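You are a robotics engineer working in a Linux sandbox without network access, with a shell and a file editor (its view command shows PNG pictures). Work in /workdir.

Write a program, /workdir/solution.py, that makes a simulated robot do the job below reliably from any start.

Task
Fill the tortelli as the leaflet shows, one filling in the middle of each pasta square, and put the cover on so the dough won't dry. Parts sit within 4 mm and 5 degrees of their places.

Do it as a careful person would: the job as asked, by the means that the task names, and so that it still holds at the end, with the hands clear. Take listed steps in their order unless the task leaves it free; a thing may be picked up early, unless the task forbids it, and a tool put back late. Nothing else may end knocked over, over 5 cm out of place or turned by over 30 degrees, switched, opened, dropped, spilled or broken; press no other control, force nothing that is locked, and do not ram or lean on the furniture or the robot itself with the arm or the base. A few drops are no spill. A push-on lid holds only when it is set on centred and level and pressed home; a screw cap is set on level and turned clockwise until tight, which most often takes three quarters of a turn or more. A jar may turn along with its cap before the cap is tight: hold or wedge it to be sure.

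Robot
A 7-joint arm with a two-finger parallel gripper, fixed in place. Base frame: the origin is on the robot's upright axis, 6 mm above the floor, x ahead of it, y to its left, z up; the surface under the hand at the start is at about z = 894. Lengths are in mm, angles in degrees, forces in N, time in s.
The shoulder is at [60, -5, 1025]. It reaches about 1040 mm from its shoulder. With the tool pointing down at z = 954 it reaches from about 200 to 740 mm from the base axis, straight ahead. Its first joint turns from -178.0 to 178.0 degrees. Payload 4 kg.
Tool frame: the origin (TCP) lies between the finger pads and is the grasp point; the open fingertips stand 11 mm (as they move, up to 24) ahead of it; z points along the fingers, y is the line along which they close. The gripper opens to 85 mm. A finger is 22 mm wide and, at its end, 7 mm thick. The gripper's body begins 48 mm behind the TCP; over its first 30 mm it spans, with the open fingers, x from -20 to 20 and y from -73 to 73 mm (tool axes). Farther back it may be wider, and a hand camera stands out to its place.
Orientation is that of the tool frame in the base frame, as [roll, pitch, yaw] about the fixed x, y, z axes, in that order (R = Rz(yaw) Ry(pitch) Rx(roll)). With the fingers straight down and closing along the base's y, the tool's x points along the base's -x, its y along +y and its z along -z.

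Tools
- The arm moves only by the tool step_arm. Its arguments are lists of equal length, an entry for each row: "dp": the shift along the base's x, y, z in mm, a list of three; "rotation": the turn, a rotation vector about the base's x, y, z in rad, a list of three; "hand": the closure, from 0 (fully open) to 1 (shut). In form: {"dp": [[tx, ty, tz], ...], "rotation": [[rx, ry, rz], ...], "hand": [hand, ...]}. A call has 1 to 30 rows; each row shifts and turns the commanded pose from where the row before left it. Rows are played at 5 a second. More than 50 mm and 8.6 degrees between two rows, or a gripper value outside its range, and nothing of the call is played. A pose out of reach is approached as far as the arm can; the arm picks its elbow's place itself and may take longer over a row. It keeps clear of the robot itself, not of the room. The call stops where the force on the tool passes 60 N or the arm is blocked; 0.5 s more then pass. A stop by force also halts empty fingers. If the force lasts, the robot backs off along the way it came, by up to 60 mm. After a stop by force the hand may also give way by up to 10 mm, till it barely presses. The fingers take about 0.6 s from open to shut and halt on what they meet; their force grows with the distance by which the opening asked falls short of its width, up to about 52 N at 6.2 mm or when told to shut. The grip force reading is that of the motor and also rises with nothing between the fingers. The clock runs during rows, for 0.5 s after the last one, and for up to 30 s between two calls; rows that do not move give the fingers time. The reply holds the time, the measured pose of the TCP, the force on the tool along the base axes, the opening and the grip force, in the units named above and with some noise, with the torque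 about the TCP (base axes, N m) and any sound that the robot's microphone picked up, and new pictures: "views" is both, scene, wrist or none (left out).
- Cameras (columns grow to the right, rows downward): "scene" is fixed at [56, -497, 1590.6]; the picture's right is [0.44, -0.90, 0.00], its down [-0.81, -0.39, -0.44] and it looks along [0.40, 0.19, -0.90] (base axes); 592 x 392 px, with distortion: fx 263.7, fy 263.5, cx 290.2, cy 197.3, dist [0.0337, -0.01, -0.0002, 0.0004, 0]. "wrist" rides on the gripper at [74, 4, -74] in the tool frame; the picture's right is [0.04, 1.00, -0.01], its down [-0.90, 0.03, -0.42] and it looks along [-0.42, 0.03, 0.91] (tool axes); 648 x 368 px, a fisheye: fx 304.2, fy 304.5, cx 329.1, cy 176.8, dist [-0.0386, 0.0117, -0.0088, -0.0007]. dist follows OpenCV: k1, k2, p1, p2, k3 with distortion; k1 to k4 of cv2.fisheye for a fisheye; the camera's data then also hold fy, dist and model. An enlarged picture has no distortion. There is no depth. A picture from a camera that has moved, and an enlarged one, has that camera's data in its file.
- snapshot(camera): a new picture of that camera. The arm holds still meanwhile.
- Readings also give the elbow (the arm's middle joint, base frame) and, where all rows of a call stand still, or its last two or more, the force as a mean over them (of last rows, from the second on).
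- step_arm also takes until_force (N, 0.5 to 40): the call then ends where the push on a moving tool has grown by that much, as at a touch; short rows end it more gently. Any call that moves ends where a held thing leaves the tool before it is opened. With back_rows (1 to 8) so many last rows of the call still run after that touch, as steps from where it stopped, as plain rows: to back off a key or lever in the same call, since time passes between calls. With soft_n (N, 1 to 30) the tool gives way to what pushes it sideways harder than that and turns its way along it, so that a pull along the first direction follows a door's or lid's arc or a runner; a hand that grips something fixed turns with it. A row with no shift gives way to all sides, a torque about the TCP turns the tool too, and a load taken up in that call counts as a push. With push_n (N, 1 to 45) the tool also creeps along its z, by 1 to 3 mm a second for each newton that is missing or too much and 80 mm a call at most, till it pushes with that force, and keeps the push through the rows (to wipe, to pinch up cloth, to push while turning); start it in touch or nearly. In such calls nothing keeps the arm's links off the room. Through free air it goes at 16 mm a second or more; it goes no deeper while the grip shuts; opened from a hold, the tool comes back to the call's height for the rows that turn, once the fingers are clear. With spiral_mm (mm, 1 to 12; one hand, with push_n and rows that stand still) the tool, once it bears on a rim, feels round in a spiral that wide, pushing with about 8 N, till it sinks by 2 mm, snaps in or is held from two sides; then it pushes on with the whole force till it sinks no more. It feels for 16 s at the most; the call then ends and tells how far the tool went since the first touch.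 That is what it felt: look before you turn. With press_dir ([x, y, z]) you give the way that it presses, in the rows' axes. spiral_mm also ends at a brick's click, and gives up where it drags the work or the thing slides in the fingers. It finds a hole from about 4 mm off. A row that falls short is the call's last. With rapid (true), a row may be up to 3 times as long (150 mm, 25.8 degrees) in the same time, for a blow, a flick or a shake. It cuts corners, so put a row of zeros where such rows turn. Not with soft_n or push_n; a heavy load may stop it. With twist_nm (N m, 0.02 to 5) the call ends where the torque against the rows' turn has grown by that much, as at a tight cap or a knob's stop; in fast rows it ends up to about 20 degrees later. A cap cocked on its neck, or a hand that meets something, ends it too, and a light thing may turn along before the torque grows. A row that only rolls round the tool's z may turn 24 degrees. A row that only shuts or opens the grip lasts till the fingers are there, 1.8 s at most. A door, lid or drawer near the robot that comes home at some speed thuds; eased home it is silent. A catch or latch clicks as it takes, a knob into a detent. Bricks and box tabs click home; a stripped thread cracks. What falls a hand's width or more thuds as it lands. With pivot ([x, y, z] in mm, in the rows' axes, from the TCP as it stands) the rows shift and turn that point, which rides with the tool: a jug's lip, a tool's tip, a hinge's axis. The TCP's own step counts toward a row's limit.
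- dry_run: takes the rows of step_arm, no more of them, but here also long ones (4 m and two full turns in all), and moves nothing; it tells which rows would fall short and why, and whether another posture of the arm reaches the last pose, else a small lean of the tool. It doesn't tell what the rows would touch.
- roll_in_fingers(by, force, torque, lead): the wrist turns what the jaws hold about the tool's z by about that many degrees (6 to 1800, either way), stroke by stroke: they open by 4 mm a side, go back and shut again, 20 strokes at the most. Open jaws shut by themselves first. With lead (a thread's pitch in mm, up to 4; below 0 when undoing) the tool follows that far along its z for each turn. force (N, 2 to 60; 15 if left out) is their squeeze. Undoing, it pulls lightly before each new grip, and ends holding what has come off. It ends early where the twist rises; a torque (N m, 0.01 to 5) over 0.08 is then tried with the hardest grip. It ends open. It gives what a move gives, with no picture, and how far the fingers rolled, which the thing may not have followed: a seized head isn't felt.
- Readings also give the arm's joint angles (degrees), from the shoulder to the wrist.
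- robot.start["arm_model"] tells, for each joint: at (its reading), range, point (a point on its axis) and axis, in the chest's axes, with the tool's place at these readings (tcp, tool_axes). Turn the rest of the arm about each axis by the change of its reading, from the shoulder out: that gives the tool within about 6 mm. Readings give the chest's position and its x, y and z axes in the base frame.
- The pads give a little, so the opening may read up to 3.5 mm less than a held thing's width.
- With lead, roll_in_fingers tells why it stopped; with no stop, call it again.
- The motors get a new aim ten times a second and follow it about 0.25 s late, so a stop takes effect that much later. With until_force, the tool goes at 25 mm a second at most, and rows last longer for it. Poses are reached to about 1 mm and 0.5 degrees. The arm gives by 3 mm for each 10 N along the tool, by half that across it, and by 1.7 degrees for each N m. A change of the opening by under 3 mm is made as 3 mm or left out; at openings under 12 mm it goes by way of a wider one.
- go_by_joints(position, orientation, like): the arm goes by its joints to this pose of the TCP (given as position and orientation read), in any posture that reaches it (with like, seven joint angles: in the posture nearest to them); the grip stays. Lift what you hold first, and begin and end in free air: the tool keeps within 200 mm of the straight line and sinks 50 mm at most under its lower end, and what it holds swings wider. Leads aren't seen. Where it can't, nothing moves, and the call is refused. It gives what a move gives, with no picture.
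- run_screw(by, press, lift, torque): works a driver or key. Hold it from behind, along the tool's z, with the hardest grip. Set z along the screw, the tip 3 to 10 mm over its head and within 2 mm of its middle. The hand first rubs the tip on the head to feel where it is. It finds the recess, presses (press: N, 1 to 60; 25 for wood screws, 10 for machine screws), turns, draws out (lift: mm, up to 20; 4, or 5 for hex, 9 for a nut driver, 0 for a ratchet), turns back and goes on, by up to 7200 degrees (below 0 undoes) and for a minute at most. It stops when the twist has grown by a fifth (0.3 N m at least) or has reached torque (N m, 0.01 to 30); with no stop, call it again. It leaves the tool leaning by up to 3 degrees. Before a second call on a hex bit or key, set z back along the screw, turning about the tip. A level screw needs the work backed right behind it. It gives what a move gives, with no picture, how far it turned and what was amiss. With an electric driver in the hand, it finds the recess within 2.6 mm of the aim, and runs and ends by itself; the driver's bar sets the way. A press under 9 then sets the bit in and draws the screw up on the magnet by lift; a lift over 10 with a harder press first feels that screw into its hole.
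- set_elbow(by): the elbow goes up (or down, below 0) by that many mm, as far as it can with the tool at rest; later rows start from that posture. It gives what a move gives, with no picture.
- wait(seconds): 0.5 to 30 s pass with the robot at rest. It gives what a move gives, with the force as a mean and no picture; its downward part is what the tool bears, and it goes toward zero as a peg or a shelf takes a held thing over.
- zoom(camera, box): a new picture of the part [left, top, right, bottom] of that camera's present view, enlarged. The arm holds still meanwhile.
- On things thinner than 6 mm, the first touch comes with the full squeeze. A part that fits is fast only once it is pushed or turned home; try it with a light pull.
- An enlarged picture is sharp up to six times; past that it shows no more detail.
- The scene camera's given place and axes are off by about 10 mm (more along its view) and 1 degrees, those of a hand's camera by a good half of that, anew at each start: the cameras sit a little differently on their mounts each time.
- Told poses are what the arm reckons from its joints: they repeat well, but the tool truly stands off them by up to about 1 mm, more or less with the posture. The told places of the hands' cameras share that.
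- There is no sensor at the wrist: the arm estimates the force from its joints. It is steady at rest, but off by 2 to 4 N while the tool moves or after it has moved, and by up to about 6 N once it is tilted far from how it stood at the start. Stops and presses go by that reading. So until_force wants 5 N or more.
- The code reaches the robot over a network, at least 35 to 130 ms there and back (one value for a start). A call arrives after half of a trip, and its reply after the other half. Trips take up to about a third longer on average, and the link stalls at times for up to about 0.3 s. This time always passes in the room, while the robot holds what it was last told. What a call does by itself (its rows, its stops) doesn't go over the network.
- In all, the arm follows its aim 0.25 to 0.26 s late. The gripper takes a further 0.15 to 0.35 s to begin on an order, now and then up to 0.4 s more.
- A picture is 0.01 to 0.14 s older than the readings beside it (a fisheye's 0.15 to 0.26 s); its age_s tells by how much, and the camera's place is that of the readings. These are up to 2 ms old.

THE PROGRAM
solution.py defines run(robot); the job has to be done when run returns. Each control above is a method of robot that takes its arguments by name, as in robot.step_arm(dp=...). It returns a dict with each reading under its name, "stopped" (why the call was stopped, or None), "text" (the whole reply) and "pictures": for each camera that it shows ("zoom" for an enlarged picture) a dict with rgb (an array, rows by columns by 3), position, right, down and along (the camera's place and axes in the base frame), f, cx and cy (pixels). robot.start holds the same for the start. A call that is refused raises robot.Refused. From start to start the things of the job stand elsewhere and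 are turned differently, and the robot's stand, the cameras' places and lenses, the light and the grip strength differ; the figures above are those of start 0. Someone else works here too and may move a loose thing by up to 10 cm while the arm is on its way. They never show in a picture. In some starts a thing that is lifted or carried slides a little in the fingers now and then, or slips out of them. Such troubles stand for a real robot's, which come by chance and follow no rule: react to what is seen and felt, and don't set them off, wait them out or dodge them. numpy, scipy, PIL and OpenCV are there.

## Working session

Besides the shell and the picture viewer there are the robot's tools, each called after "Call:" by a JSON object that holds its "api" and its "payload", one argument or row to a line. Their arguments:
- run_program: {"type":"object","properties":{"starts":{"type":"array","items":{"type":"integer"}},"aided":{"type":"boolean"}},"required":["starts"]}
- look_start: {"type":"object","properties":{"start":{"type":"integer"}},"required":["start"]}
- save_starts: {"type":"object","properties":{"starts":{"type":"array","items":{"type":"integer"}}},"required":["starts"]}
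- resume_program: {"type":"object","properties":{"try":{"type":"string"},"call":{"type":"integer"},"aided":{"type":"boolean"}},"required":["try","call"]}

Start 0 reads:
time_s: 0.0
position: [371.4, -59.7, 1192.6]
orientation: [-180.0, 0.0, -179.9]
contact_force: [0.0, 0.0, 0.0]
wrist_torque: [0.0, 0.0, 0.0]
finger_gap: 85.3
grip_force: 0.0
joint angles: [1.1, 0.7, 12.5, 78.9, -0.2, 100.3, -168.5]
elbow: [67.0, -4.9, 1446.0]
chest position: [0.0, -0.2, 1024.8]
chest axes: [[1.0, 0.0003, 0.0], [-0.0003, 1.0, 0.0], [0.0, 0.0, 1.0]]
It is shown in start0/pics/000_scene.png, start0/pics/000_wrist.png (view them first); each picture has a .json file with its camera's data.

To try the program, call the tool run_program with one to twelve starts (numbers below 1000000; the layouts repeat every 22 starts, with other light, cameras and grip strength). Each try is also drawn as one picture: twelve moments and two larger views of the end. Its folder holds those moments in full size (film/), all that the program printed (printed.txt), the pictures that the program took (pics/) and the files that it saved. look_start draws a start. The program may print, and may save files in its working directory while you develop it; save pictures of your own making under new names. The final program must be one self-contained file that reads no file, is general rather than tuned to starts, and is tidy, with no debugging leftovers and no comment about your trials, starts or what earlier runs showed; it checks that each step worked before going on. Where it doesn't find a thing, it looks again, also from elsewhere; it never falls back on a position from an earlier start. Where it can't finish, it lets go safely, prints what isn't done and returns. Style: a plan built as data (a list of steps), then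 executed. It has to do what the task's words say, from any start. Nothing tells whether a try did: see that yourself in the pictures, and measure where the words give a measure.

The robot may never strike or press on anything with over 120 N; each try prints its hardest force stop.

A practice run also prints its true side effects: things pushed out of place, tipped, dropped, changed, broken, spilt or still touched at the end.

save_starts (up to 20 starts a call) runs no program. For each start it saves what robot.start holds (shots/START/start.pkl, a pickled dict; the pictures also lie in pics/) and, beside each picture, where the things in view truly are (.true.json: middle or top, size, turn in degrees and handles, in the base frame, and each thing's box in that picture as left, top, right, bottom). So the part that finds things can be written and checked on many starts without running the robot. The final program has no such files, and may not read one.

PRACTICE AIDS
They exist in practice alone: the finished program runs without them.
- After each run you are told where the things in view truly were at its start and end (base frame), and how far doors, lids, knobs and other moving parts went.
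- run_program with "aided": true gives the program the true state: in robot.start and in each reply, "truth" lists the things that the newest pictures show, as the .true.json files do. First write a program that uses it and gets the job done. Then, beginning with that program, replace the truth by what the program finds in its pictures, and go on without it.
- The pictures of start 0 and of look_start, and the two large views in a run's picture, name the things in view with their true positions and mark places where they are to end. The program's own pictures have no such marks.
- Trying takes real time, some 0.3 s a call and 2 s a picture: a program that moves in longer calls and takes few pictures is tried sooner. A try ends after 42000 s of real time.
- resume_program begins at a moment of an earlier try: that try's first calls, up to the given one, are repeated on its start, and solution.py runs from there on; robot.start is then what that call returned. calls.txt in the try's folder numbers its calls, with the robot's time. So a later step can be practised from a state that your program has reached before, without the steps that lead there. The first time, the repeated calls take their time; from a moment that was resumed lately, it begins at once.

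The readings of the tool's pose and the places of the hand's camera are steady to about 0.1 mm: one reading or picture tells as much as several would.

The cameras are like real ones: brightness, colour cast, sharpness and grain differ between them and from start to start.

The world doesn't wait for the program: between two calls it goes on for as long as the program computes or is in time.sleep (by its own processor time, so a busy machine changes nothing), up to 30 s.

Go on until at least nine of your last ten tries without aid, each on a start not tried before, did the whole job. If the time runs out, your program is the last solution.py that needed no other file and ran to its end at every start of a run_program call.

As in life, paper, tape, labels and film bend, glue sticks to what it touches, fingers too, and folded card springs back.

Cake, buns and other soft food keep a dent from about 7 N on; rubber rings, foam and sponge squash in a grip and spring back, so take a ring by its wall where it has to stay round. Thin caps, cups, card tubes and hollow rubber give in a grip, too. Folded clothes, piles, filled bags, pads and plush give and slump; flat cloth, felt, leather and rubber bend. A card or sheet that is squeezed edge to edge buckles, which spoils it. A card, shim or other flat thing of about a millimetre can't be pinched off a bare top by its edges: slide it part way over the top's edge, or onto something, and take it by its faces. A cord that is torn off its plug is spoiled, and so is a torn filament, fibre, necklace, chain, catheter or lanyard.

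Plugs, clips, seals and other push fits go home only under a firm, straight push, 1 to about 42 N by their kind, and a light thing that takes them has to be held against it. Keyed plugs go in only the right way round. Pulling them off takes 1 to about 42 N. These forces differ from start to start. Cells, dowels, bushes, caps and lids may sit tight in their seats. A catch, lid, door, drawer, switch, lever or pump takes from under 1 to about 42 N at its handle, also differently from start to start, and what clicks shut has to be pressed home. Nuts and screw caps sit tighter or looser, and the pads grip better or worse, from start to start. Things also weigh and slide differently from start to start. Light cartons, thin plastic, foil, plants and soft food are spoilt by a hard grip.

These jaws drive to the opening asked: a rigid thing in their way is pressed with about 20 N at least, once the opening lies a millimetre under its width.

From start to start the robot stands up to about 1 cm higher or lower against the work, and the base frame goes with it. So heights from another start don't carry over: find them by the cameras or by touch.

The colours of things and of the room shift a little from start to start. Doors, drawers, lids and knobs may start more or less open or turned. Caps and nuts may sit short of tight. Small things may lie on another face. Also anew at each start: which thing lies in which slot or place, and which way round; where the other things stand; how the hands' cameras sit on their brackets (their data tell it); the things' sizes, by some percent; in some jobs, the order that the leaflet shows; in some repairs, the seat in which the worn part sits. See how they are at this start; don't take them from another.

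```bash
cd /workdir && ls -laR . | head -50 && cat start0/pics/*.json
```

```text
.:
total 16
drwxr-xr-x  4 agent agent 4096 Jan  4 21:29 .
drwxr-xr-x 22 root  root  4096 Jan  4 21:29 ..
drwxr-xr-x  2 agent agent 4096 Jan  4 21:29 pics
drwxr-xr-x  3 agent agent 4096 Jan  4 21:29 start0

./pics:
total 8
drwxr-xr-x 2 agent agent 4096 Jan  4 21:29 .
drwxr-xr-x 4 agent agent 4096 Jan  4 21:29 ..

./start0:
total 12
drwxr-xr-x 3 agent agent 4096 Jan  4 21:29 .
drwxr-xr-x 4 agent agent 4096 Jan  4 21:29 ..
drwxr-xr-x 2 agent agent 4096 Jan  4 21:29 pics

./start0/pics:
total 664
drwxr-xr-x 2 agent agent   4096 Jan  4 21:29 .
drwxr-xr-x 3 agent agent   4096 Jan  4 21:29 ..
-rw-r--r-- 1 agent agent    272 Jan  1  1970 000_scene.json
-rw-r--r-- 1 agent agent 313438 Jan  1  1970 000_scene.png
-rw-r--r-- 1 agent agent    274 Jan  1  1970 000_wrist.json
-rw-r--r-- 1 agent agent 345880 Jan  1  1970 000_wrist.png
{"position": [56.0, -497.0, 1590.6], "right": [0.4378, -0.8991, 0.0], "down": [-0.8071, -0.393, -0.4407], "along": [0.3962, 0.1929, -0.8977], "f": 263.7, "cx": 290.2, "cy": 197.3, "fy": 263.5, "dist": [0.0337, -0.01, -0.0002, 0.0004, 0], "model": "radial", "age_s": 0.039}{"position": [297.0, -56.2, 1266.1], "right": [-0.0435, 0.9989, 0.0155], "down": [0.9042, 0.0327, 0.4257], "along": [0.4248, 0.0326, -0.9047], "f": 304.2, "cx": 329.1, "cy": 176.8, "fy": 304.5, "dist": [-0.0386, 0.0117, -0.0088, -0.0007], "model": "fisheye", "age_s": 0.237}
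```

View /workdir/start0/pics/000_scene.png

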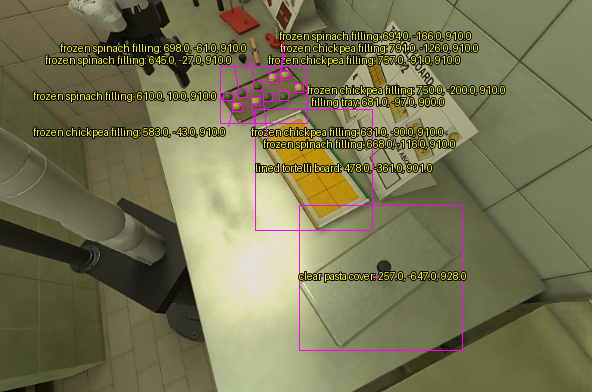

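View /workdir/start0/pics/000_wrist.png

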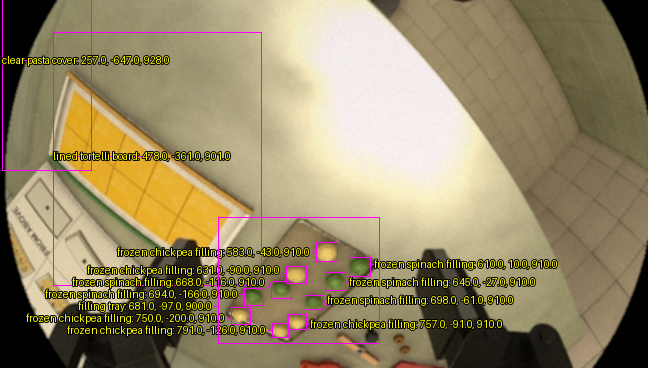

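Call:
{"api": "save_starts", "payload": {
  "starts": [0,1,2,3,4,5,6,7,8,9,10,11,12,13,14,15,16,17,18,19]
}}

```text
shots/0: start.pkl, pics/000_scene.true.json, pics/000_wrist.true.json
shots/1: start.pkl, pics/000_scene.true.json, pics/000_wrist.true.json
shots/2: start.pkl, pics/000_scene.true.json, pics/000_wrist.true.json
shots/3: start.pkl, pics/000_scene.true.json, pics/000_wrist.true.json
shots/4: start.pkl, pics/000_scene.true.json, pics/000_wrist.true.json
shots/5: start.pkl, pics/000_scene.true.json, pics/000_wrist.true.json
shots/6: start.pkl, pics/000_scene.true.json, pics/000_wrist.true.json
shots/7: start.pkl, pics/000_scene.true.json, pics/000_wrist.true.json
shots/8: start.pkl, pics/000_scene.true.json, pics/000_wrist.true.json
shots/9: start.pkl, pics/000_scene.true.json, pics/000_wrist.true.json
shots/10: start.pkl, pics/000_scene.true.json, pics/000_wrist.true.json
shots/11: start.pkl, pics/000_scene.true.json, pics/000_wrist.true.json
shots/12: start.pkl, pics/000_scene.true.json, pics/000_wrist.true.json
shots/13: start.pkl, pics/000_scene.true.json, pics/000_wrist.true.json
shots/14: start.pkl, pics/000_scene.true.json, pics/000_wrist.true.json
shots/15: start.pkl, pics/000_scene.true.json, pics/000_wrist.true.json
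shots/16: start.pkl, pics/000_scene.true.json, pics/000_wrist.true.json
shots/17: start.pkl, pics/000_scene.true.json, pics/000_wrist.true.json
shots/18: start.pkl, pics/000_scene.true.json, pics/000_wrist.true.json
shots/19: start.pkl, pics/000_scene.true.json, pics/000_wrist.true.json
```

Call:
{"api": "save_starts", "payload": {
  "starts": [20,21,22,23,24,25,26,27,28,29,30,31,32,33,34,35,36,37,38,39]
}}

```text
shots/20: start.pkl, pics/000_scene.true.json, pics/000_wrist.true.json
shots/21: start.pkl, pics/000_scene.true.json, pics/000_wrist.true.json
shots/22: start.pkl, pics/000_scene.true.json, pics/000_wrist.true.json
shots/23: start.pkl, pics/000_scene.true.json, pics/000_wrist.true.json
shots/24: start.pkl, pics/000_scene.true.json, pics/000_wrist.true.json
shots/25: start.pkl, pics/000_scene.true.json, pics/000_wrist.true.json
shots/26: start.pkl, pics/000_scene.true.json, pics/000_wrist.true.json
shots/27: start.pkl, pics/000_scene.true.json, pics/000_wrist.true.json
shots/28: start.pkl, pics/000_scene.true.json, pics/000_wrist.true.json
shots/29: start.pkl, pics/000_scene.true.json, pics/000_wrist.true.json
shots/30: start.pkl, pics/000_scene.true.json, pics/000_wrist.true.json
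shots/31: start.pkl, pics/000_scene.true.json, pics/000_wrist.true.json
shots/32: start.pkl, pics/000_scene.true.json, pics/000_wrist.true.json
shots/33: start.pkl, pics/000_scene.true.json, pics/000_wrist.true.json
shots/34: start.pkl, pics/000_scene.true.json, pics/000_wrist.true.json
shots/35: start.pkl, pics/000_scene.true.json, pics/000_wrist.true.json
shots/36: start.pkl, pics/000_scene.true.json, pics/000_wrist.true.json
shots/37: start.pkl, pics/000_scene.true.json, pics/000_wrist.true.json
shots/38: start.pkl, pics/000_scene.true.json, pics/000_wrist.true.json
shots/39: start.pkl, pics/000_scene.true.json, pics/000_wrist.true.json
```

```bash
cd /workdir && ls shots/0 shots/0/pics && cat shots/0/pics/000_scene.true.json && python3 -c "
import pickle
d=pickle.load(open('shots/0/start.pkl','rb'))
for k,v in d.items():
    if k=='pictures':
        for c,p in v.items():
            print(c,{a:(b.shape if hasattr(b,'shape') and b.size>20 else b) for a,b in p.items()})
    else: print(k,v)
"; nproc; free -g; python3 -c "import cv2,scipy,numpy,sys;print(cv2.__version__,scipy.__version__,numpy.__version__,sys.version)"; pip list 2>/dev/null
```

```text
shots/0:
pics
start.pkl

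shots/0/pics:
000_scene.json
000_scene.png
000_scene.true.json
000_wrist.json
000_wrist.png
000_wrist.true.json
{"time_s": 0.0, "things": [{"name": "lined tortelli board", "centre": [478.0, -361.0, 901.0], "size": [390.0, 183.0, 15.0], "yaw": -125.0, "tilt": 0, "foot_top_z": [894.0, 909.0], "box": [255, 109, 372, 230]}, {"name": "frozen chickpea filling", "centre": [750.0, -200.0, 910.0], "size": [31.0, 31.0, 23.0], "yaw": 166.0, "tilt": 0, "foot_top_z": [898.0, 922.0], "box": [294, 83, 303, 92]}, {"name": "frozen chickpea filling", "centre": [757.0, -91.0, 910.0], "size": [31.0, 31.0, 23.0], "yaw": -119.0, "tilt": 0, "foot_top_z": [898.0, 922.0], "box": [268, 73, 276, 82]}, {"name": "frozen chickpea filling", "centre": [631.0, -90.0, 910.0], "size": [31.0, 31.0, 23.0], "yaw": -33.0, "tilt": 0, "foot_top_z": [898.0, 922.0], "box": [251, 97, 260, 105]}, {"name": "frozen chickpea filling", "centre": [583.0, -43.0, 910.0], "size": [31.0, 31.0, 23.0], "yaw": -136.0, "tilt": 0, "foot_top_z": [898.0, 922.0], "box": [232, 102, 242, 111]}, {"name": "frozen chickpea filling", "centre": [791.0, -126.0, 910.0], "size": [31.0, 31.0, 23.0], "yaw": -14.0, "tilt": 0, "foot_top_z": [898.0, 922.0], "box": [280, 71, 289, 79]}, {"name": "frozen spinach filling", "centre": [645.0, -27.0, 910.0], "size": [31.0, 31.0, 23.0], "yaw": 171.0, "tilt": 0, "foot_top_z": [898.0, 922.0], "box": [238, 88, 246, 97]}, {"name": "frozen spinach filling", "centre": [668.0, -116.0, 910.0], "size": [31.0, 31.0, 23.0], "yaw": 93.0, "tilt": 0, "foot_top_z": [898.0, 922.0], "box": [263, 92, 272, 101]}, {"name": "frozen spinach filling", "centre": [698.0, -61.0, 910.0], "size": [31.0, 31.0, 23.0], "yaw": -46.0, "tilt": 0, "foot_top_z": [898.0, 922.0], "box": [253, 81, 262, 90]}, {"name": "frozen spinach filling",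 "centre": [610.0, 10.0, 910.0], "size": [31.0, 31.0, 23.0], "yaw": 173.0, "tilt": 0, "foot_top_z": [898.0, 922.0], "box": [223, 92, 233, 100]}, {"name": "frozen spinach filling", "centre": [694.0, -166.0, 910.0], "size": [31.0, 31.0, 23.0], "yaw": -48.0, "tilt": 0, "foot_top_z": [898.0, 922.0], "box": [279, 91, 288, 100]}, {"name": "clear pasta cover", "centre": [257.0, -647.0, 928.0], "size": [371.0, 163.0, 69.0], "yaw": -31.0, "tilt": 0, "foot_top_z": [894.0, 963.0], "box": [299, 205, 462, 350]}, {"name": "filling tray", "centre": [681.0, -97.0, 900.0], "size": [150.0, 278.0, 12.0], "yaw": -123.0, "tilt": 0, "foot_top_z": [894.0, 906.0], "box": [220, 66, 307, 123]}]}stopped None
text time_s: 0.0
position: [371.4, -59.7, 1192.6]
orientation: [-180.0, 0.0, -179.9]
contact_force: [0.0, 0.0, 0.0]
wrist_torque: [0.0, 0.0, 0.0]
finger_gap: 85.3
grip_force: 0.0
joint angles: [1.1, 0.7, 12.5, 78.9, -0.2, 100.3, -168.5]
elbow: [67.0, -4.9, 1446.0]
chest position: [0.0, -0.2, 1024.8]
chest axes: [[1.0, 0.0003, 0.0], [-0.0003, 1.0, 0.0], [0.0, 0.0, 1.0]]
time_s 0.0
position [371.4, -59.7, 1192.6]
orientation [-180.0, 0.0, -179.9]
contact_force [0.0, 0.0, 0.0]
wrist_torque [0.0, 0.0, 0.0]
finger_gap 85.3
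grip_force 0.0
joint angles [1.1, 0.7, 12.5, 78.9, -0.2, 100.3, -168.5]
elbow [67.0, -4.9, 1446.0]
chest position [0.0, -0.2, 1024.8]
chest axes [[1.0, 0.0003, 0.0], [-0.0003, 1.0, 0.0], [0.0, 0.0, 1.0]]
scene {'position': array([  56. , -497. , 1590.6]), 'right': array([ 0.4378, -0.8991,  0.    ]), 'down': array([-0.8071, -0.393 , -0.4407]), 'along': array([ 0.3962,  0.1929, -0.8977]), 'f': 263.7, 'cx': 290.2, 'cy': 197.3, 'fy': 263.5, 'dist': array([ 0.0337, -0.01  , -0.0002,  0.0004,  0.    ]), 'model': 'radial', 'age_s': 0.039, 'rgb': (392, 592, 3)}
wrist {'position': array([ 297. ,  -56.2, 1266.1]), 'right': array([-0.0435,  0.9989,  0.0155]), 'down': array([0.9042, 0.0327, 0.4257]), 'along': array([ 0.4248,  0.0326, -0.9047]), 'f': 304.2, 'cx': 329.1, 'cy': 176.8, 'fy': 304.5, 'dist': array([-0.0386,  0.0117, -0.0088, -0.0007]), 'model': 'fisheye', 'age_s': 0.237, 'rgb': (368, 648, 3)}
arm_model {'at': [1.08, 0.72, 12.51, 78.94, -0.17, 100.34, -168.52], 'range': [[-175.0, 175.0], [-126.0, 126.0], [-175.0, 175.0], [2.0, 145.0], [-175.0, 175.0], [-117.0, 117.0], [-175.0, 175.0]], 'point': [[60.0, 0.0, -128.4], [60.1, -5.4, 0.0], [62.8, -11.7, 210.4], [66.7, -5.4, 420.7], [269.0, -39.7, 458.2], [371.2, -60.2, 477.3], [371.3, -60.0, 309.8]], 'axis': [[0.0, 0.0, 1.0], [-0.0188, 0.9998, 0.0], [-0.0125, -0.0002, -0.9999], [0.1983, 0.9801, -0.0027], [-0.9642, 0.1946, -0.1799], [0.1978, 0.9802, 0.0002], [-0.0005, -0.0001, 1.0]], 'slides': [False, False, False, False, False, False, False], 'tcp': [371.4, -60.0, 167.8], 'tool_axes': [[-1.0, -0.0013, -0.0005], [-0.0013, 1.0, 0.0001], [0.0005, 0.0001, -1.0]]}
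2
               total        used        free      shared  buff/cache   available
Mem:               3           0           3           0           0           3
Swap:              0           0           0
4.12.0 1.16.1 2.3.5 3.13.15 (main, Aug  5 2026, 12:25:43) [GCC 15.3.0]
```

```bash
cd /workdir && mkdir -p view && python3 -c "
import cv2,numpy as np
for g in range(3):
    ims=[cv2.imread(f'shots/{s}/pics/000_scene.png') for s in range(g*9,g*9+9)]
    for i,im in enumerate(ims): cv2.putText(im,str(g*9+i),(5,20),0,0.7,(0,0,255),2)
    cv2.imwrite(f'view/sc{g}.png',np.vstack([np.hstack(ims[i*3:i*3+3]) for i in range(3)]))
"
```

```text
(no output)
```

View /workdir/view/sc0.png

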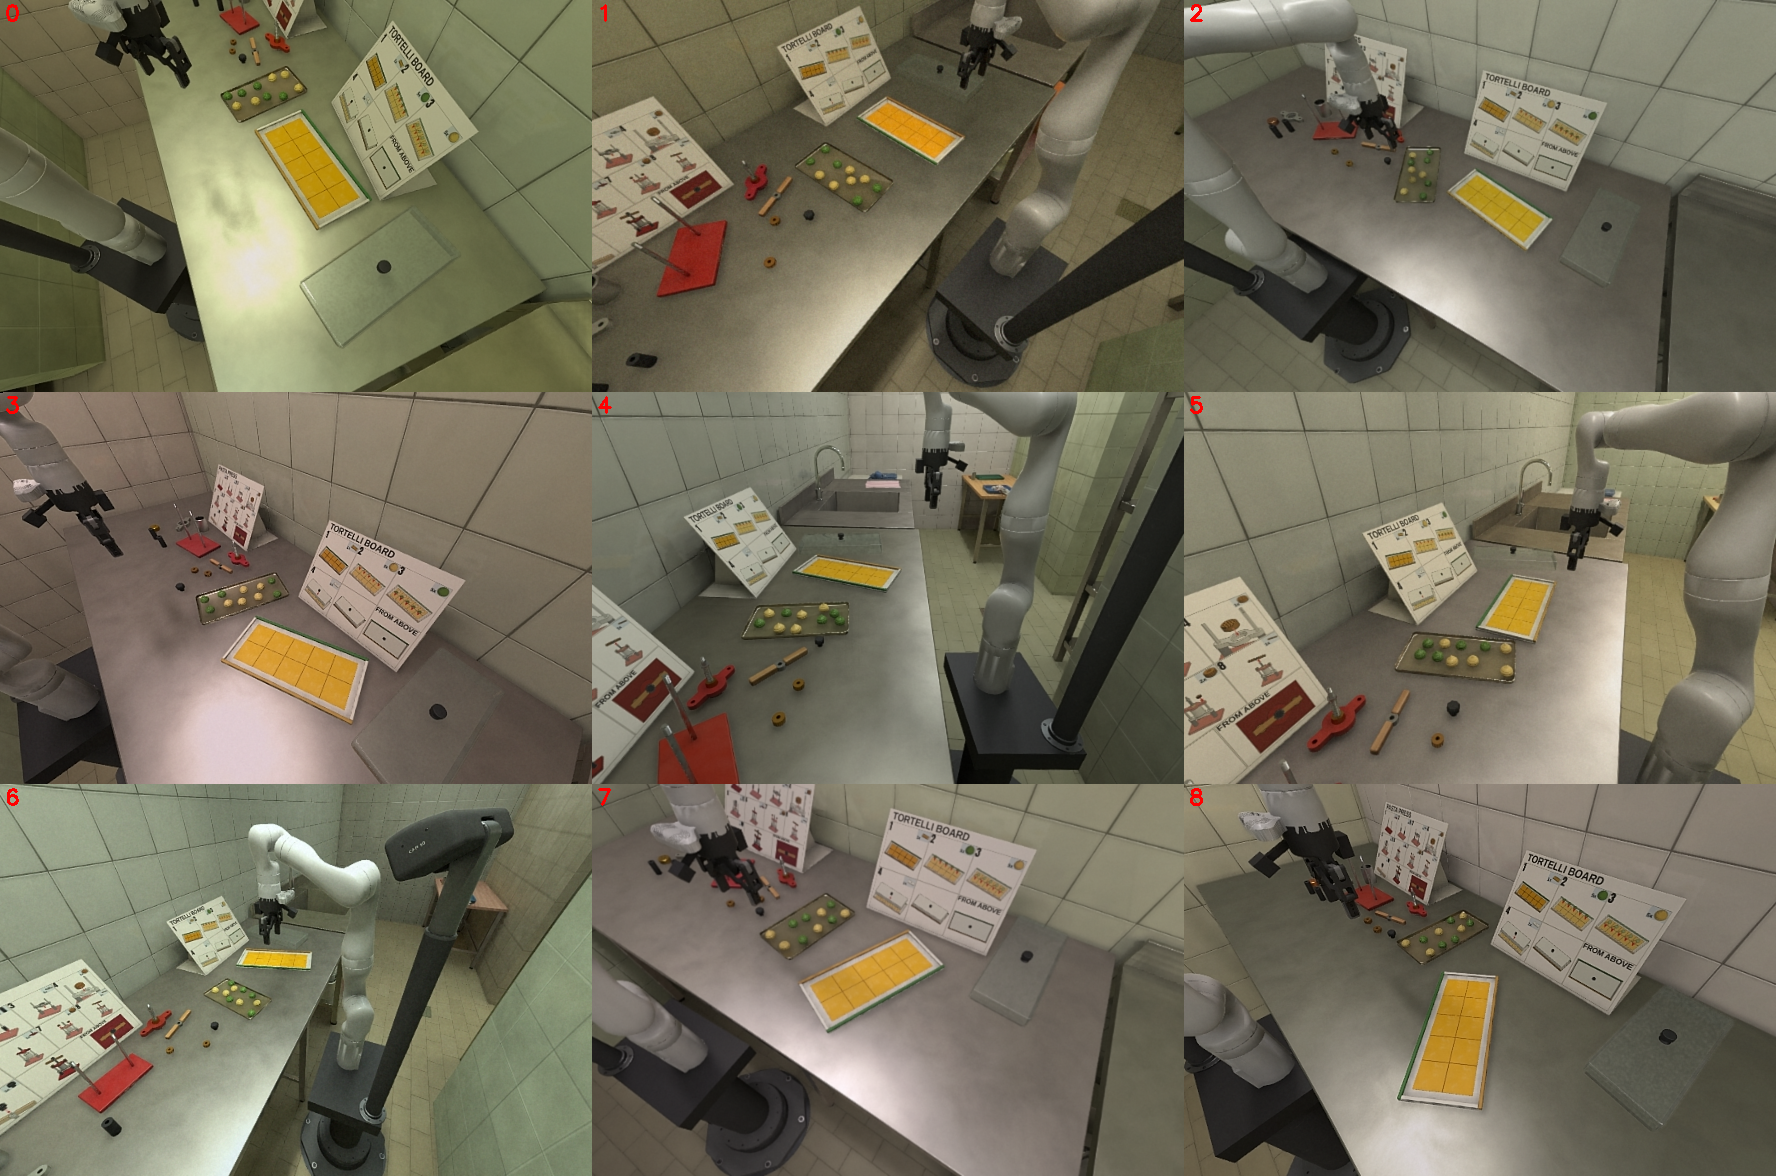

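View /workdir/view/sc1.png

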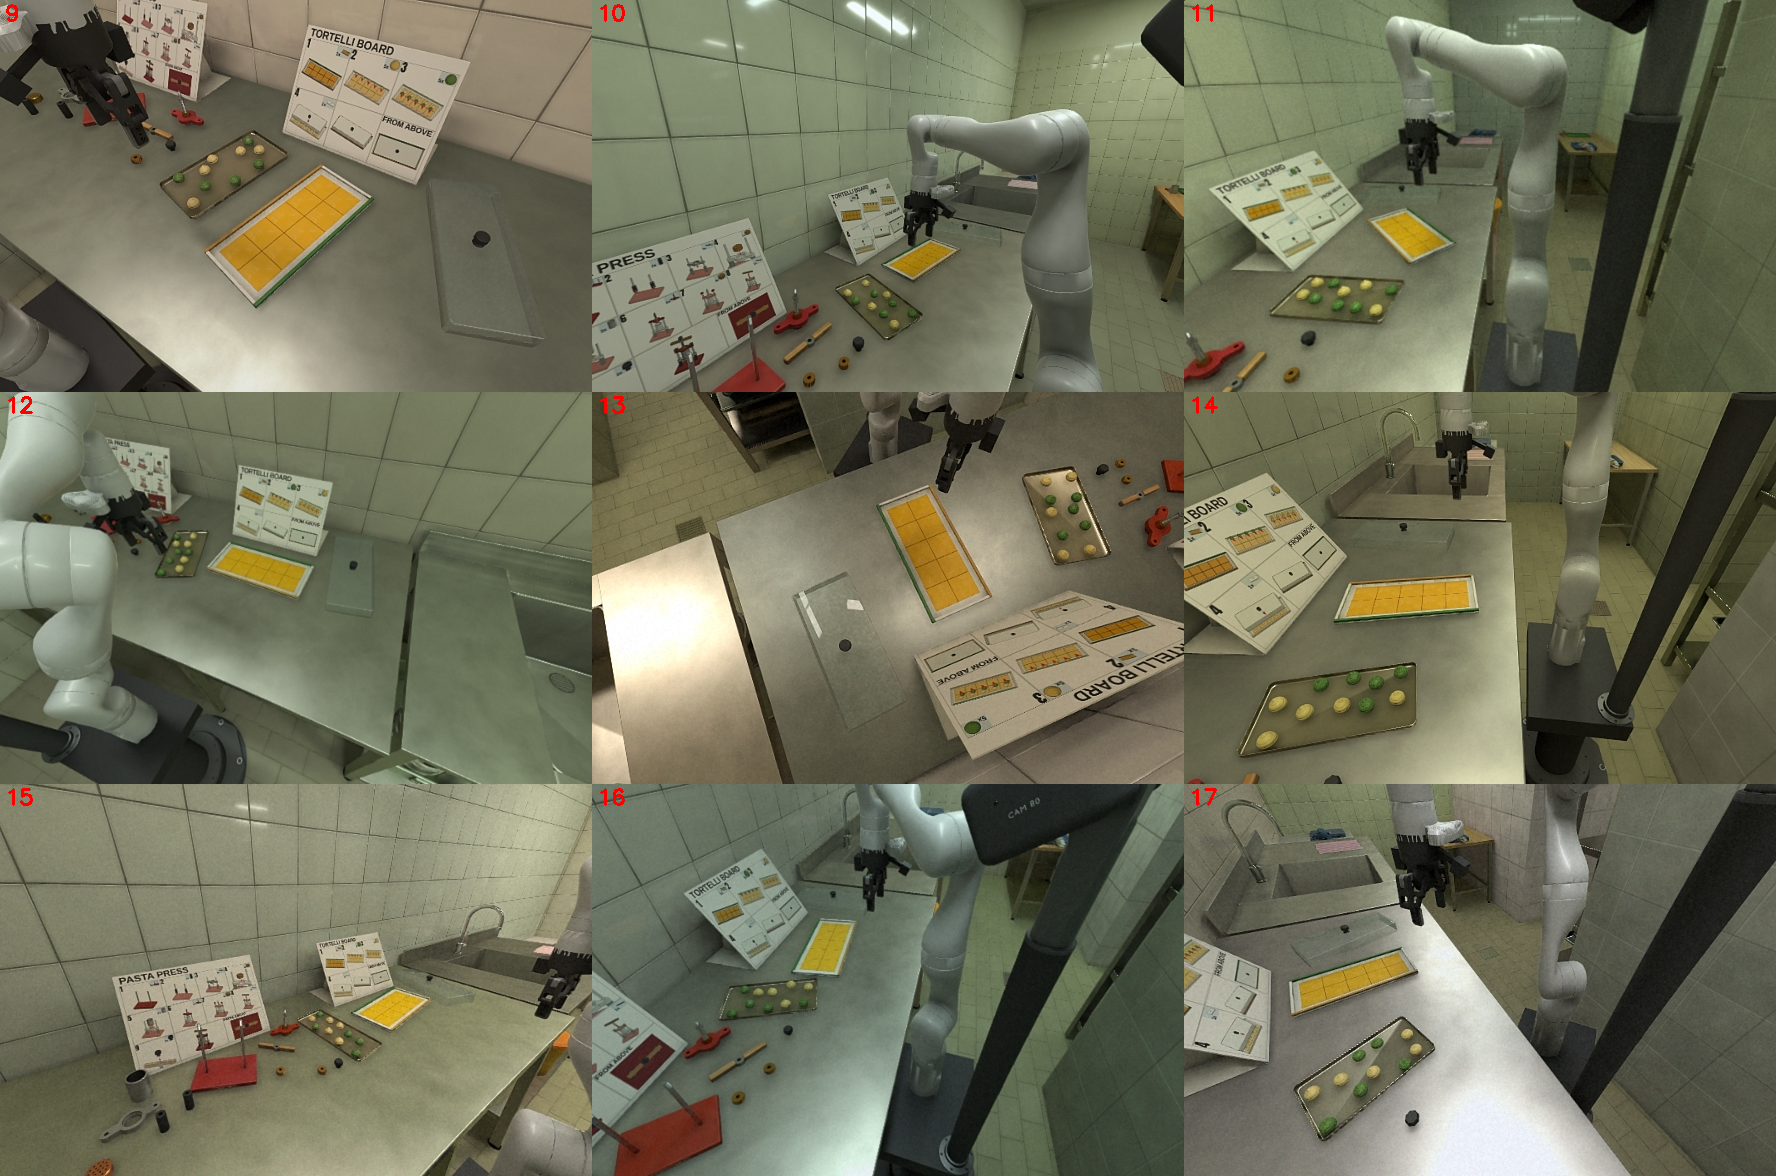

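View /workdir/view/sc2.png

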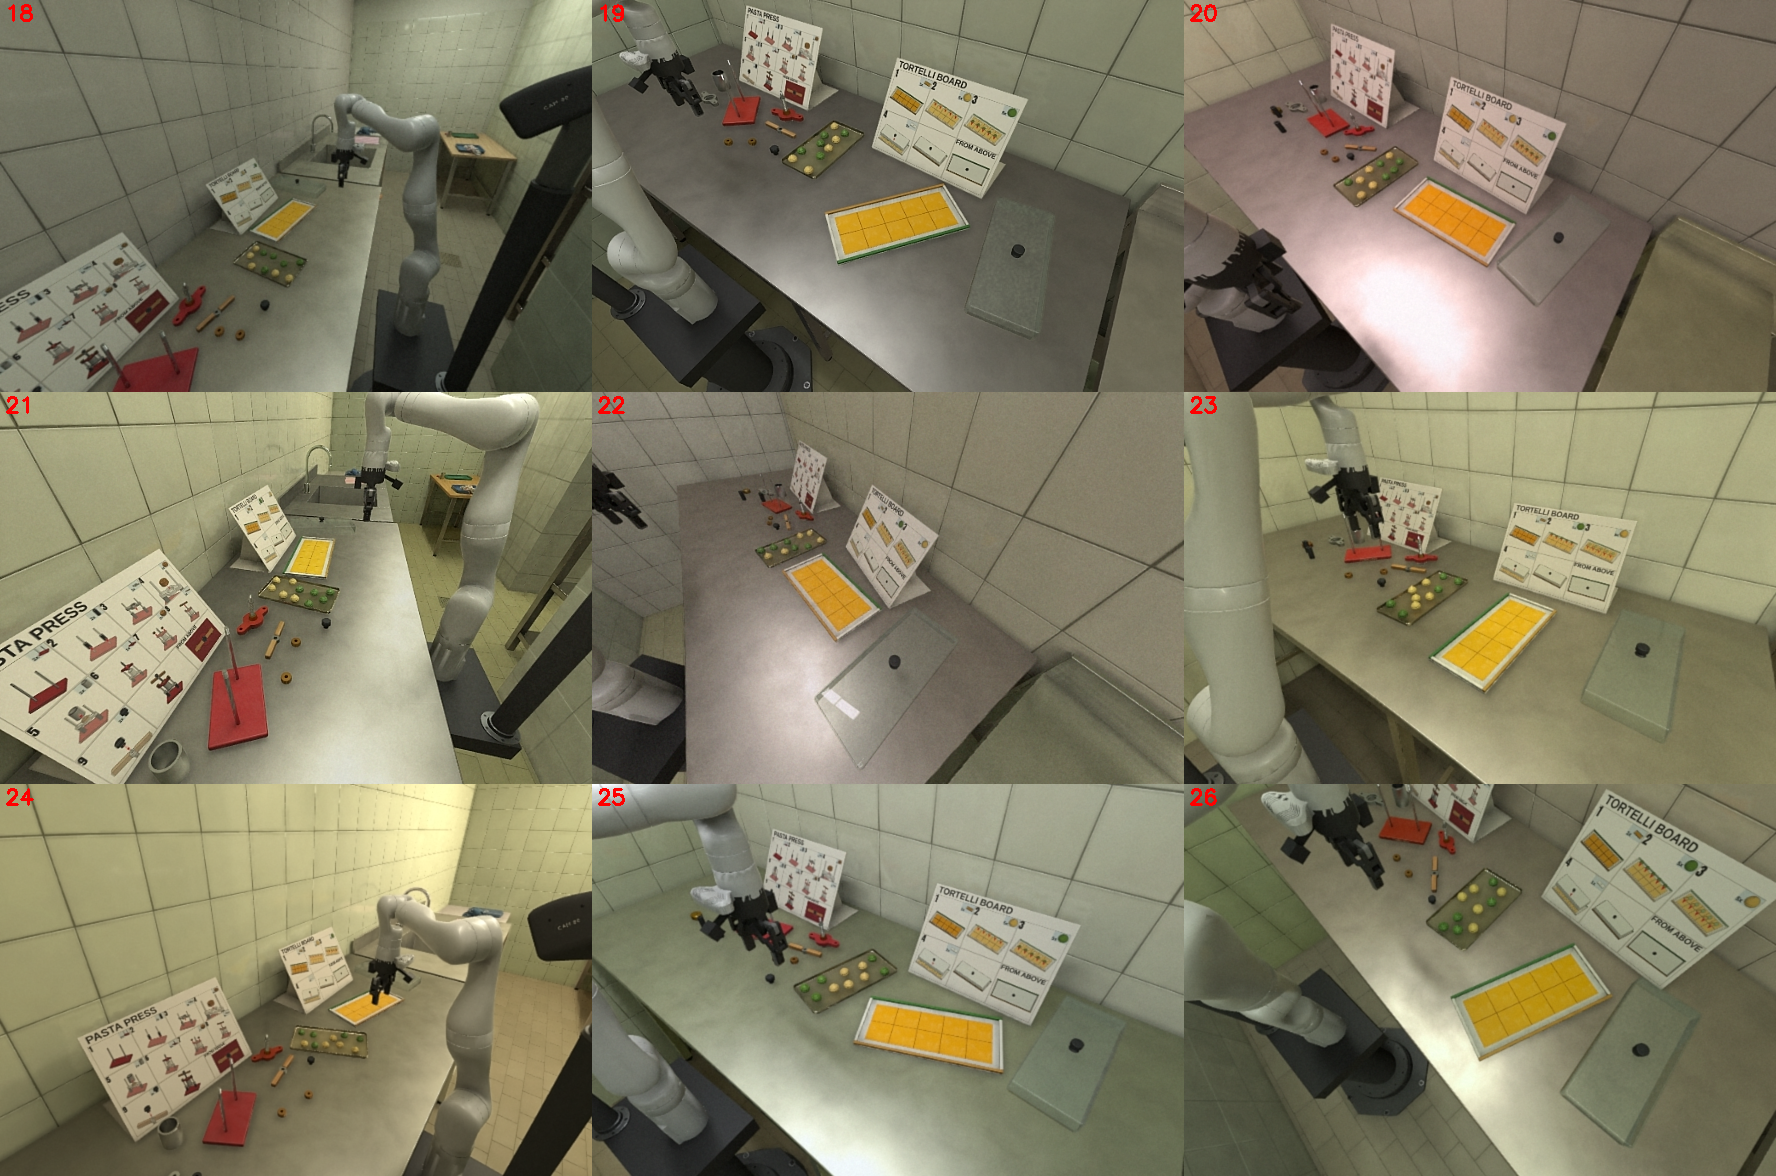

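Call:
{"api": "look_start", "payload": {
  "start": 1
}}

```text
time_s: 0.0
position: [410.7, -207.0, 1138.2]
orientation: [-180.0, 0.0, 179.9]
contact_force: [0.0, 0.0, 0.0]
wrist_torque: [0.0, 0.0, 0.0]
finger_gap: 85.3
grip_force: 0.1
joint angles: [-10.9, 13.0, 26.6, 75.7, -5.8, 92.6, -143.4]
elbow: [154.9, -23.9, 1433.8]
chest position: [0.2, -0.1, 1024.9]
chest axes: [[1.0, 0.0, 0.0], [0.0, 1.0, 0.0], [0.0, 0.0, 1.0]]
pictures: runs/003_start1/pics/000_scene.png, runs/003_start1/pics/000_wrist.png
```

```bash
cd /workdir && cat > tab.py <<'E'
import json,pickle,numpy as np
for s in range(40):
    d=pickle.load(open(f'shots/{s}/start.pkl','rb'))
    th={}
    for c in('scene','wrist'):
        for t in json.load(open(f'shots/{s}/pics/000_{c}.true.json'))['things']:
            th.setdefault(t['name'],t)
    o=f"{s:2d} {np.round(d['position']).astype(int).tolist()} y{d['orientation'][2]:.0f}"
    for n in('lined tortelli board','clear pasta cover','filling tray'):
        t=th.get(n)
        if t:o+=f" | {np.array(t['centre']).astype(int).tolist()} {np.array(t['size']).astype(int).tolist()} {t['yaw']:.0f}"
    o+=' '+str(th['frozen chickpea filling']['size'])+str(th['frozen spinach filling']['size'])
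    print(o.replace(', ',',').replace('.0',''), [n for n in th if n not in('lined tortelli board','clear pasta cover','filling tray','frozen chickpea filling','frozen spinach filling')])
E
python3 tab.py; cat runs/003_start1/pics/*scene.json
```

```text
 0 [371,-60,1193] y-180 | [478,-361,901] [390,183,15] -125 | [257,-647,928] [371,163,69] -31 | [681,-97,900] [150,278,12] -123 [31,31,23][31,31,23] []
 1 [411,-207,1138] y180 | [582,-128,906] [374,175,14] 2 | [696,-452,932] [355,156,66] 5 [30,30,22][30,30,22] []
 2 [448,-104,1121] y180 | [555,-465,913] [349,163,13] -102 | [621,-803,937] [331,146,61] 174 | [541,-131,912] [145,286,12] -60 [28,28,21][28,28,21] ['black top knob', 'thumb nut', 'wooden cross handle']
 3 [373,58,1138] y180 | [569,-423,898] [376,176,14] -69 | [693,-746,924] [357,157,66] -6 [30,30,23][30,30,23] ['black top knob', 'thumb nut', 'wooden cross handle']
 4 [223,-303,1210] y180 | [507,-418,912] [392,184,15] -22 | [553,-686,939] [372,164,69] 2 [31,31,23][31,31,23] []
 5 [354,-293,1112] y180 | [516,-335,904] [392,184,15] -82 | [691,-664,931] [372,164,69] 24 | [561,-3,903] [156,302,12] -69 [31,31,23][31,31,23] []
 6 [411,-81,1207] y180 | [553,-384,906] [395,185,15] 15 | [661,-645,933] [375,165,69] -9 | [579,-30,904] [147,287,11] -103 [32,32,24][32,32,24] ['black top knob']
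 7 [356,-120,1172] y180 | [475,-385,904] [390,182,15] 152 | [719,-753,931] [370,163,68] -7 | [555,-93,902] [158,287,11] -103 [31,31,23][31,31,23] ['black top knob', 'thumb nut']
 8 [362,-102,1162] y-180 | [429,-349,901] [358,168,13] 38 | [707,-711,926] [340,150,63] -6 | [648,-30,901] [152,296,13] -92 [29,29,21][29,29,21] ['black top knob', 'thumb nut']
 9 [368,-78,1202] y-180 | [538,-250,916] [354,166,13] 171 | [689,-579,940] [336,148,62] 26 | [575,-8,916] [153,300,13] -99 [28,28,21][28,28,21] ['thumb nut', 'black top knob']
10 [441,-130,1140] y180 | [591,-396,912] [348,163,13] -92 | [566,-738,936] [331,145,61] 20 | [546,-47,911] [150,280,11] -100 [28,28,21][28,28,21] ['black top knob', 'thumb nut', 'wooden cross handle']
11 [346,-149,1210] y180 | [531,-344,904] [379,177,14] 142 | [709,-644,930] [360,158,67] 14 | [551,0,903] [145,291,13] -85 [30,30,23][30,30,23] ['black top knob']
12 [376,19,1188] y180 | [648,-136,907] [384,180,14] -92 | [737,-476,933] [364,160,67] 9 | [618,200,906] [149,280,12] -68 [31,31,23][31,31,23] []
13 [352,-270,1162] y180 | [368,-332,914] [366,171,14] 139 | [289,-658,940] [347,153,64] -38 | [663,-70,914] [159,288,13] -144 [29,29,22][29,29,22] ['tortelli leaflet']
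14 [384,-178,1166] y180 | [513,-22,904] [376,176,14] 13 | [645,-376,930] [357,157,66] 0 [30,30,22][30,30,22] []
15 [176,-333,1127] y180 | [619,-404,898] [392,184,15] -80 | [662,-741,925] [372,164,69] -15 [31,31,23][31,31,23] []
16 [287,-243,1210] y-180 | [544,-394,901] [379,178,14] -79 | [662,-732,927] [360,158,67] 2 [30,30,23][30,30,23] []
17 [366,88,1194] y180 | [686,106,907] [359,168,13] -125 | [878,-57,932] [340,150,63] 72 | [419,335,907] [150,268,13] -19 [29,29,21][29,29,21] ['black top knob']
18 [368,-276,1170] y180 | [670,-315,899] [378,177,14] -103 | [738,-677,925] [359,158,66] -11 [30,30,23][30,30,23] []
19 [384,252,1122] y-180 | [518,-358,913] [370,173,14] 143 | [578,-670,939] [351,154,65] 11 [30,30,22][30,30,22] ['thumb nut', 'black top knob', 'wooden cross handle']
20 [252,-279,1157] y-180 | [647,-236,902] [382,179,14] -79 | [793,-544,929] [362,159,67] -3 [30,30,23][30,30,23] []
21 [358,-262,1176] y-180 | [573,-423,916] [394,184,15] -90 | [580,-788,943] [374,164,69] 15 | [566,-108,915] [152,278,12] -99 [31,31,24][31,31,24] ['black top knob']
22 [413,202,1108] y180 | [478,-361,901] [390,183,15] -125 | [257,-647,928] [371,163,69] -31 [31,31,23][31,31,23] []
23 [424,178,1178] y180 | [582,-128,906] [374,175,14] 2 | [696,-452,932] [355,156,66] 5 | [589,181,905] [145,308,12] -84 [30,30,22][30,30,22] ['black top knob', 'thumb nut', 'wooden cross handle']
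24 [402,-225,1121] y180 | [555,-464,913] [349,163,13] -102 | [621,-803,937] [331,146,61] 174 | [541,-131,912] [145,286,12] -60 [28,28,21][28,28,21] ['black top knob', 'thumb nut', 'wooden cross handle']
25 [360,-108,1162] y-180 | [569,-423,898] [376,176,14] -69 | [693,-746,924] [357,157,66] -6 | [606,-103,898] [144,309,13] -108 [30,30,23][30,30,23] ['black top knob', 'thumb nut']
26 [375,-39,1202] y180 | [507,-418,912] [392,184,15] -22 | [553,-686,939] [372,164,69] 2 | [631,-101,910] [162,297,12] -87 [31,31,23][31,31,23] ['black top knob', 'thumb nut', 'wooden cross handle']
27 [238,-292,1197] y180 | [516,-335,904] [392,184,15] -82 | [691,-664,931] [372,164,69] 24 [31,31,23][31,31,23] []
28 [363,-282,1157] y-180 | [553,-384,906] [395,185,15] 15 | [661,-645,933] [375,165,69] -9 | [579,-30,904] [147,287,11] -103 [32,32,24][32,32,24] []
29 [266,-266,1164] y-180 | [475,-385,904] [390,182,15] 152 | [719,-753,931] [370,163,68] -7 | [555,-93,902] [158,287,11] -103 [31,31,23][31,31,23] []
30 [404,-221,1138] y180 | [429,-349,901] [358,168,13] 38 | [707,-711,926] [340,150,63] -6 | [648,-30,901] [152,296,13] -92 [29,29,21][29,29,21] ['black top knob']
31 [372,-56,1209] y-180 | [538,-250,916] [354,166,13] 171 | [689,-579,940] [336,148,62] 26 | [575,-8,916] [153,300,13] -99 [28,28,21][28,28,21] ['thumb nut', 'black top knob']
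32 [181,-330,1120] y180 | [591,-396,912] [348,163,13] -92 | [566,-738,936] [331,145,61] 20 [28,28,21][28,28,21] []
33 [375,-34,1141] y180 | [531,-344,904] [379,177,14] 142 | [709,-644,930] [360,158,67] 14 | [551,0,903] [145,291,13] -85 [30,30,23][30,30,23] ['black top knob', 'thumb nut', 'wooden cross handle']
34 [432,17,1139] y180 | [648,-136,907] [384,180,14] -92 | [737,-476,933] [364,160,67] 9 | [618,200,906] [149,280,12] -68 [31,31,23][31,31,23] ['black top knob']
35 [376,32,1122] y180 | [368,-332,914] [366,171,14] 139 | [289,-658,940] [347,153,64] -38 | [663,-70,914] [159,288,13] -144 [29,29,22][29,29,22] ['black top knob']
36 [460,20,1112] y-180 | [513,-22,904] [376,176,14] 13 | [645,-376,930] [357,157,66] 0 | [546,325,902] [152,297,11] -73 [30,30,22][30,30,22] ['tortelli leaflet']
37 [350,-278,1162] y-180 | [619,-404,898] [392,184,15] -80 | [662,-741,925] [372,164,69] -15 | [608,-49,897] [140,312,12] -83 [31,31,23][31,31,23] ['black top knob']
38 [255,-277,1133] y-180 | [544,-394,901] [379,178,14] -79 | [662,-732,927] [360,158,67] 2 [30,30,23][30,30,23] ['black top knob']
39 [374,44,1172] y180 | [686,106,907] [359,168,13] -125 | [878,-57,932] [340,150,63] 72 | [419,335,907] [150,268,13] -19 [29,29,21][29,29,21] ['black top knob']
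{"position": [56.2, 493.3, 1597.1], "right": [-0.7305, -0.6829, 0.0], "down": [-0.5447, 0.5827, -0.6031], "along": [0.4118, -0.4406, -0.7977], "f": 279.0, "cx": 308.8, "cy": 190.3, "fy": 279.3, "dist": [0.0435, 0.0078, 0.0017, -0.001, 0], "model": "radial", "age_s": 0.085}
```

View /workdir/runs/003_start1/pics/000_wrist.png

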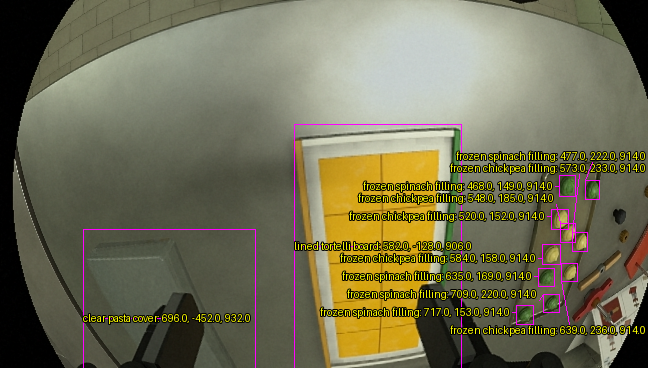

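```bash
cd /workdir && cat > solution.py <<'E'
import numpy as np, pickle
def run(robot):
    p=np.round(robot.start['position']).astype(int).tolist()
    boxes={368:[[270,20,480,190],[300,35,400,110],[345,50,470,130],[280,90,440,185],[190,150,390,320],[400,170,570,360],[150,120,300,225]],
           362:[[295,55,515,235],[320,75,420,150],[370,95,500,185],[300,120,460,235],[190,180,340,330],[390,190,560,350],[205,115,315,185]]}
    for b in boxes[p[0]]:
        r=robot.zoom(camera='scene',box=b)
        z=r['pictures']['zoom']
        print({k:(v.shape if k=='rgb' else v) for k,v in z.items()})
    print(r.keys()); print(r['text']); print(robot.start.keys()); print([a for a in dir(robot)])
E
```

```text
(no output)
```

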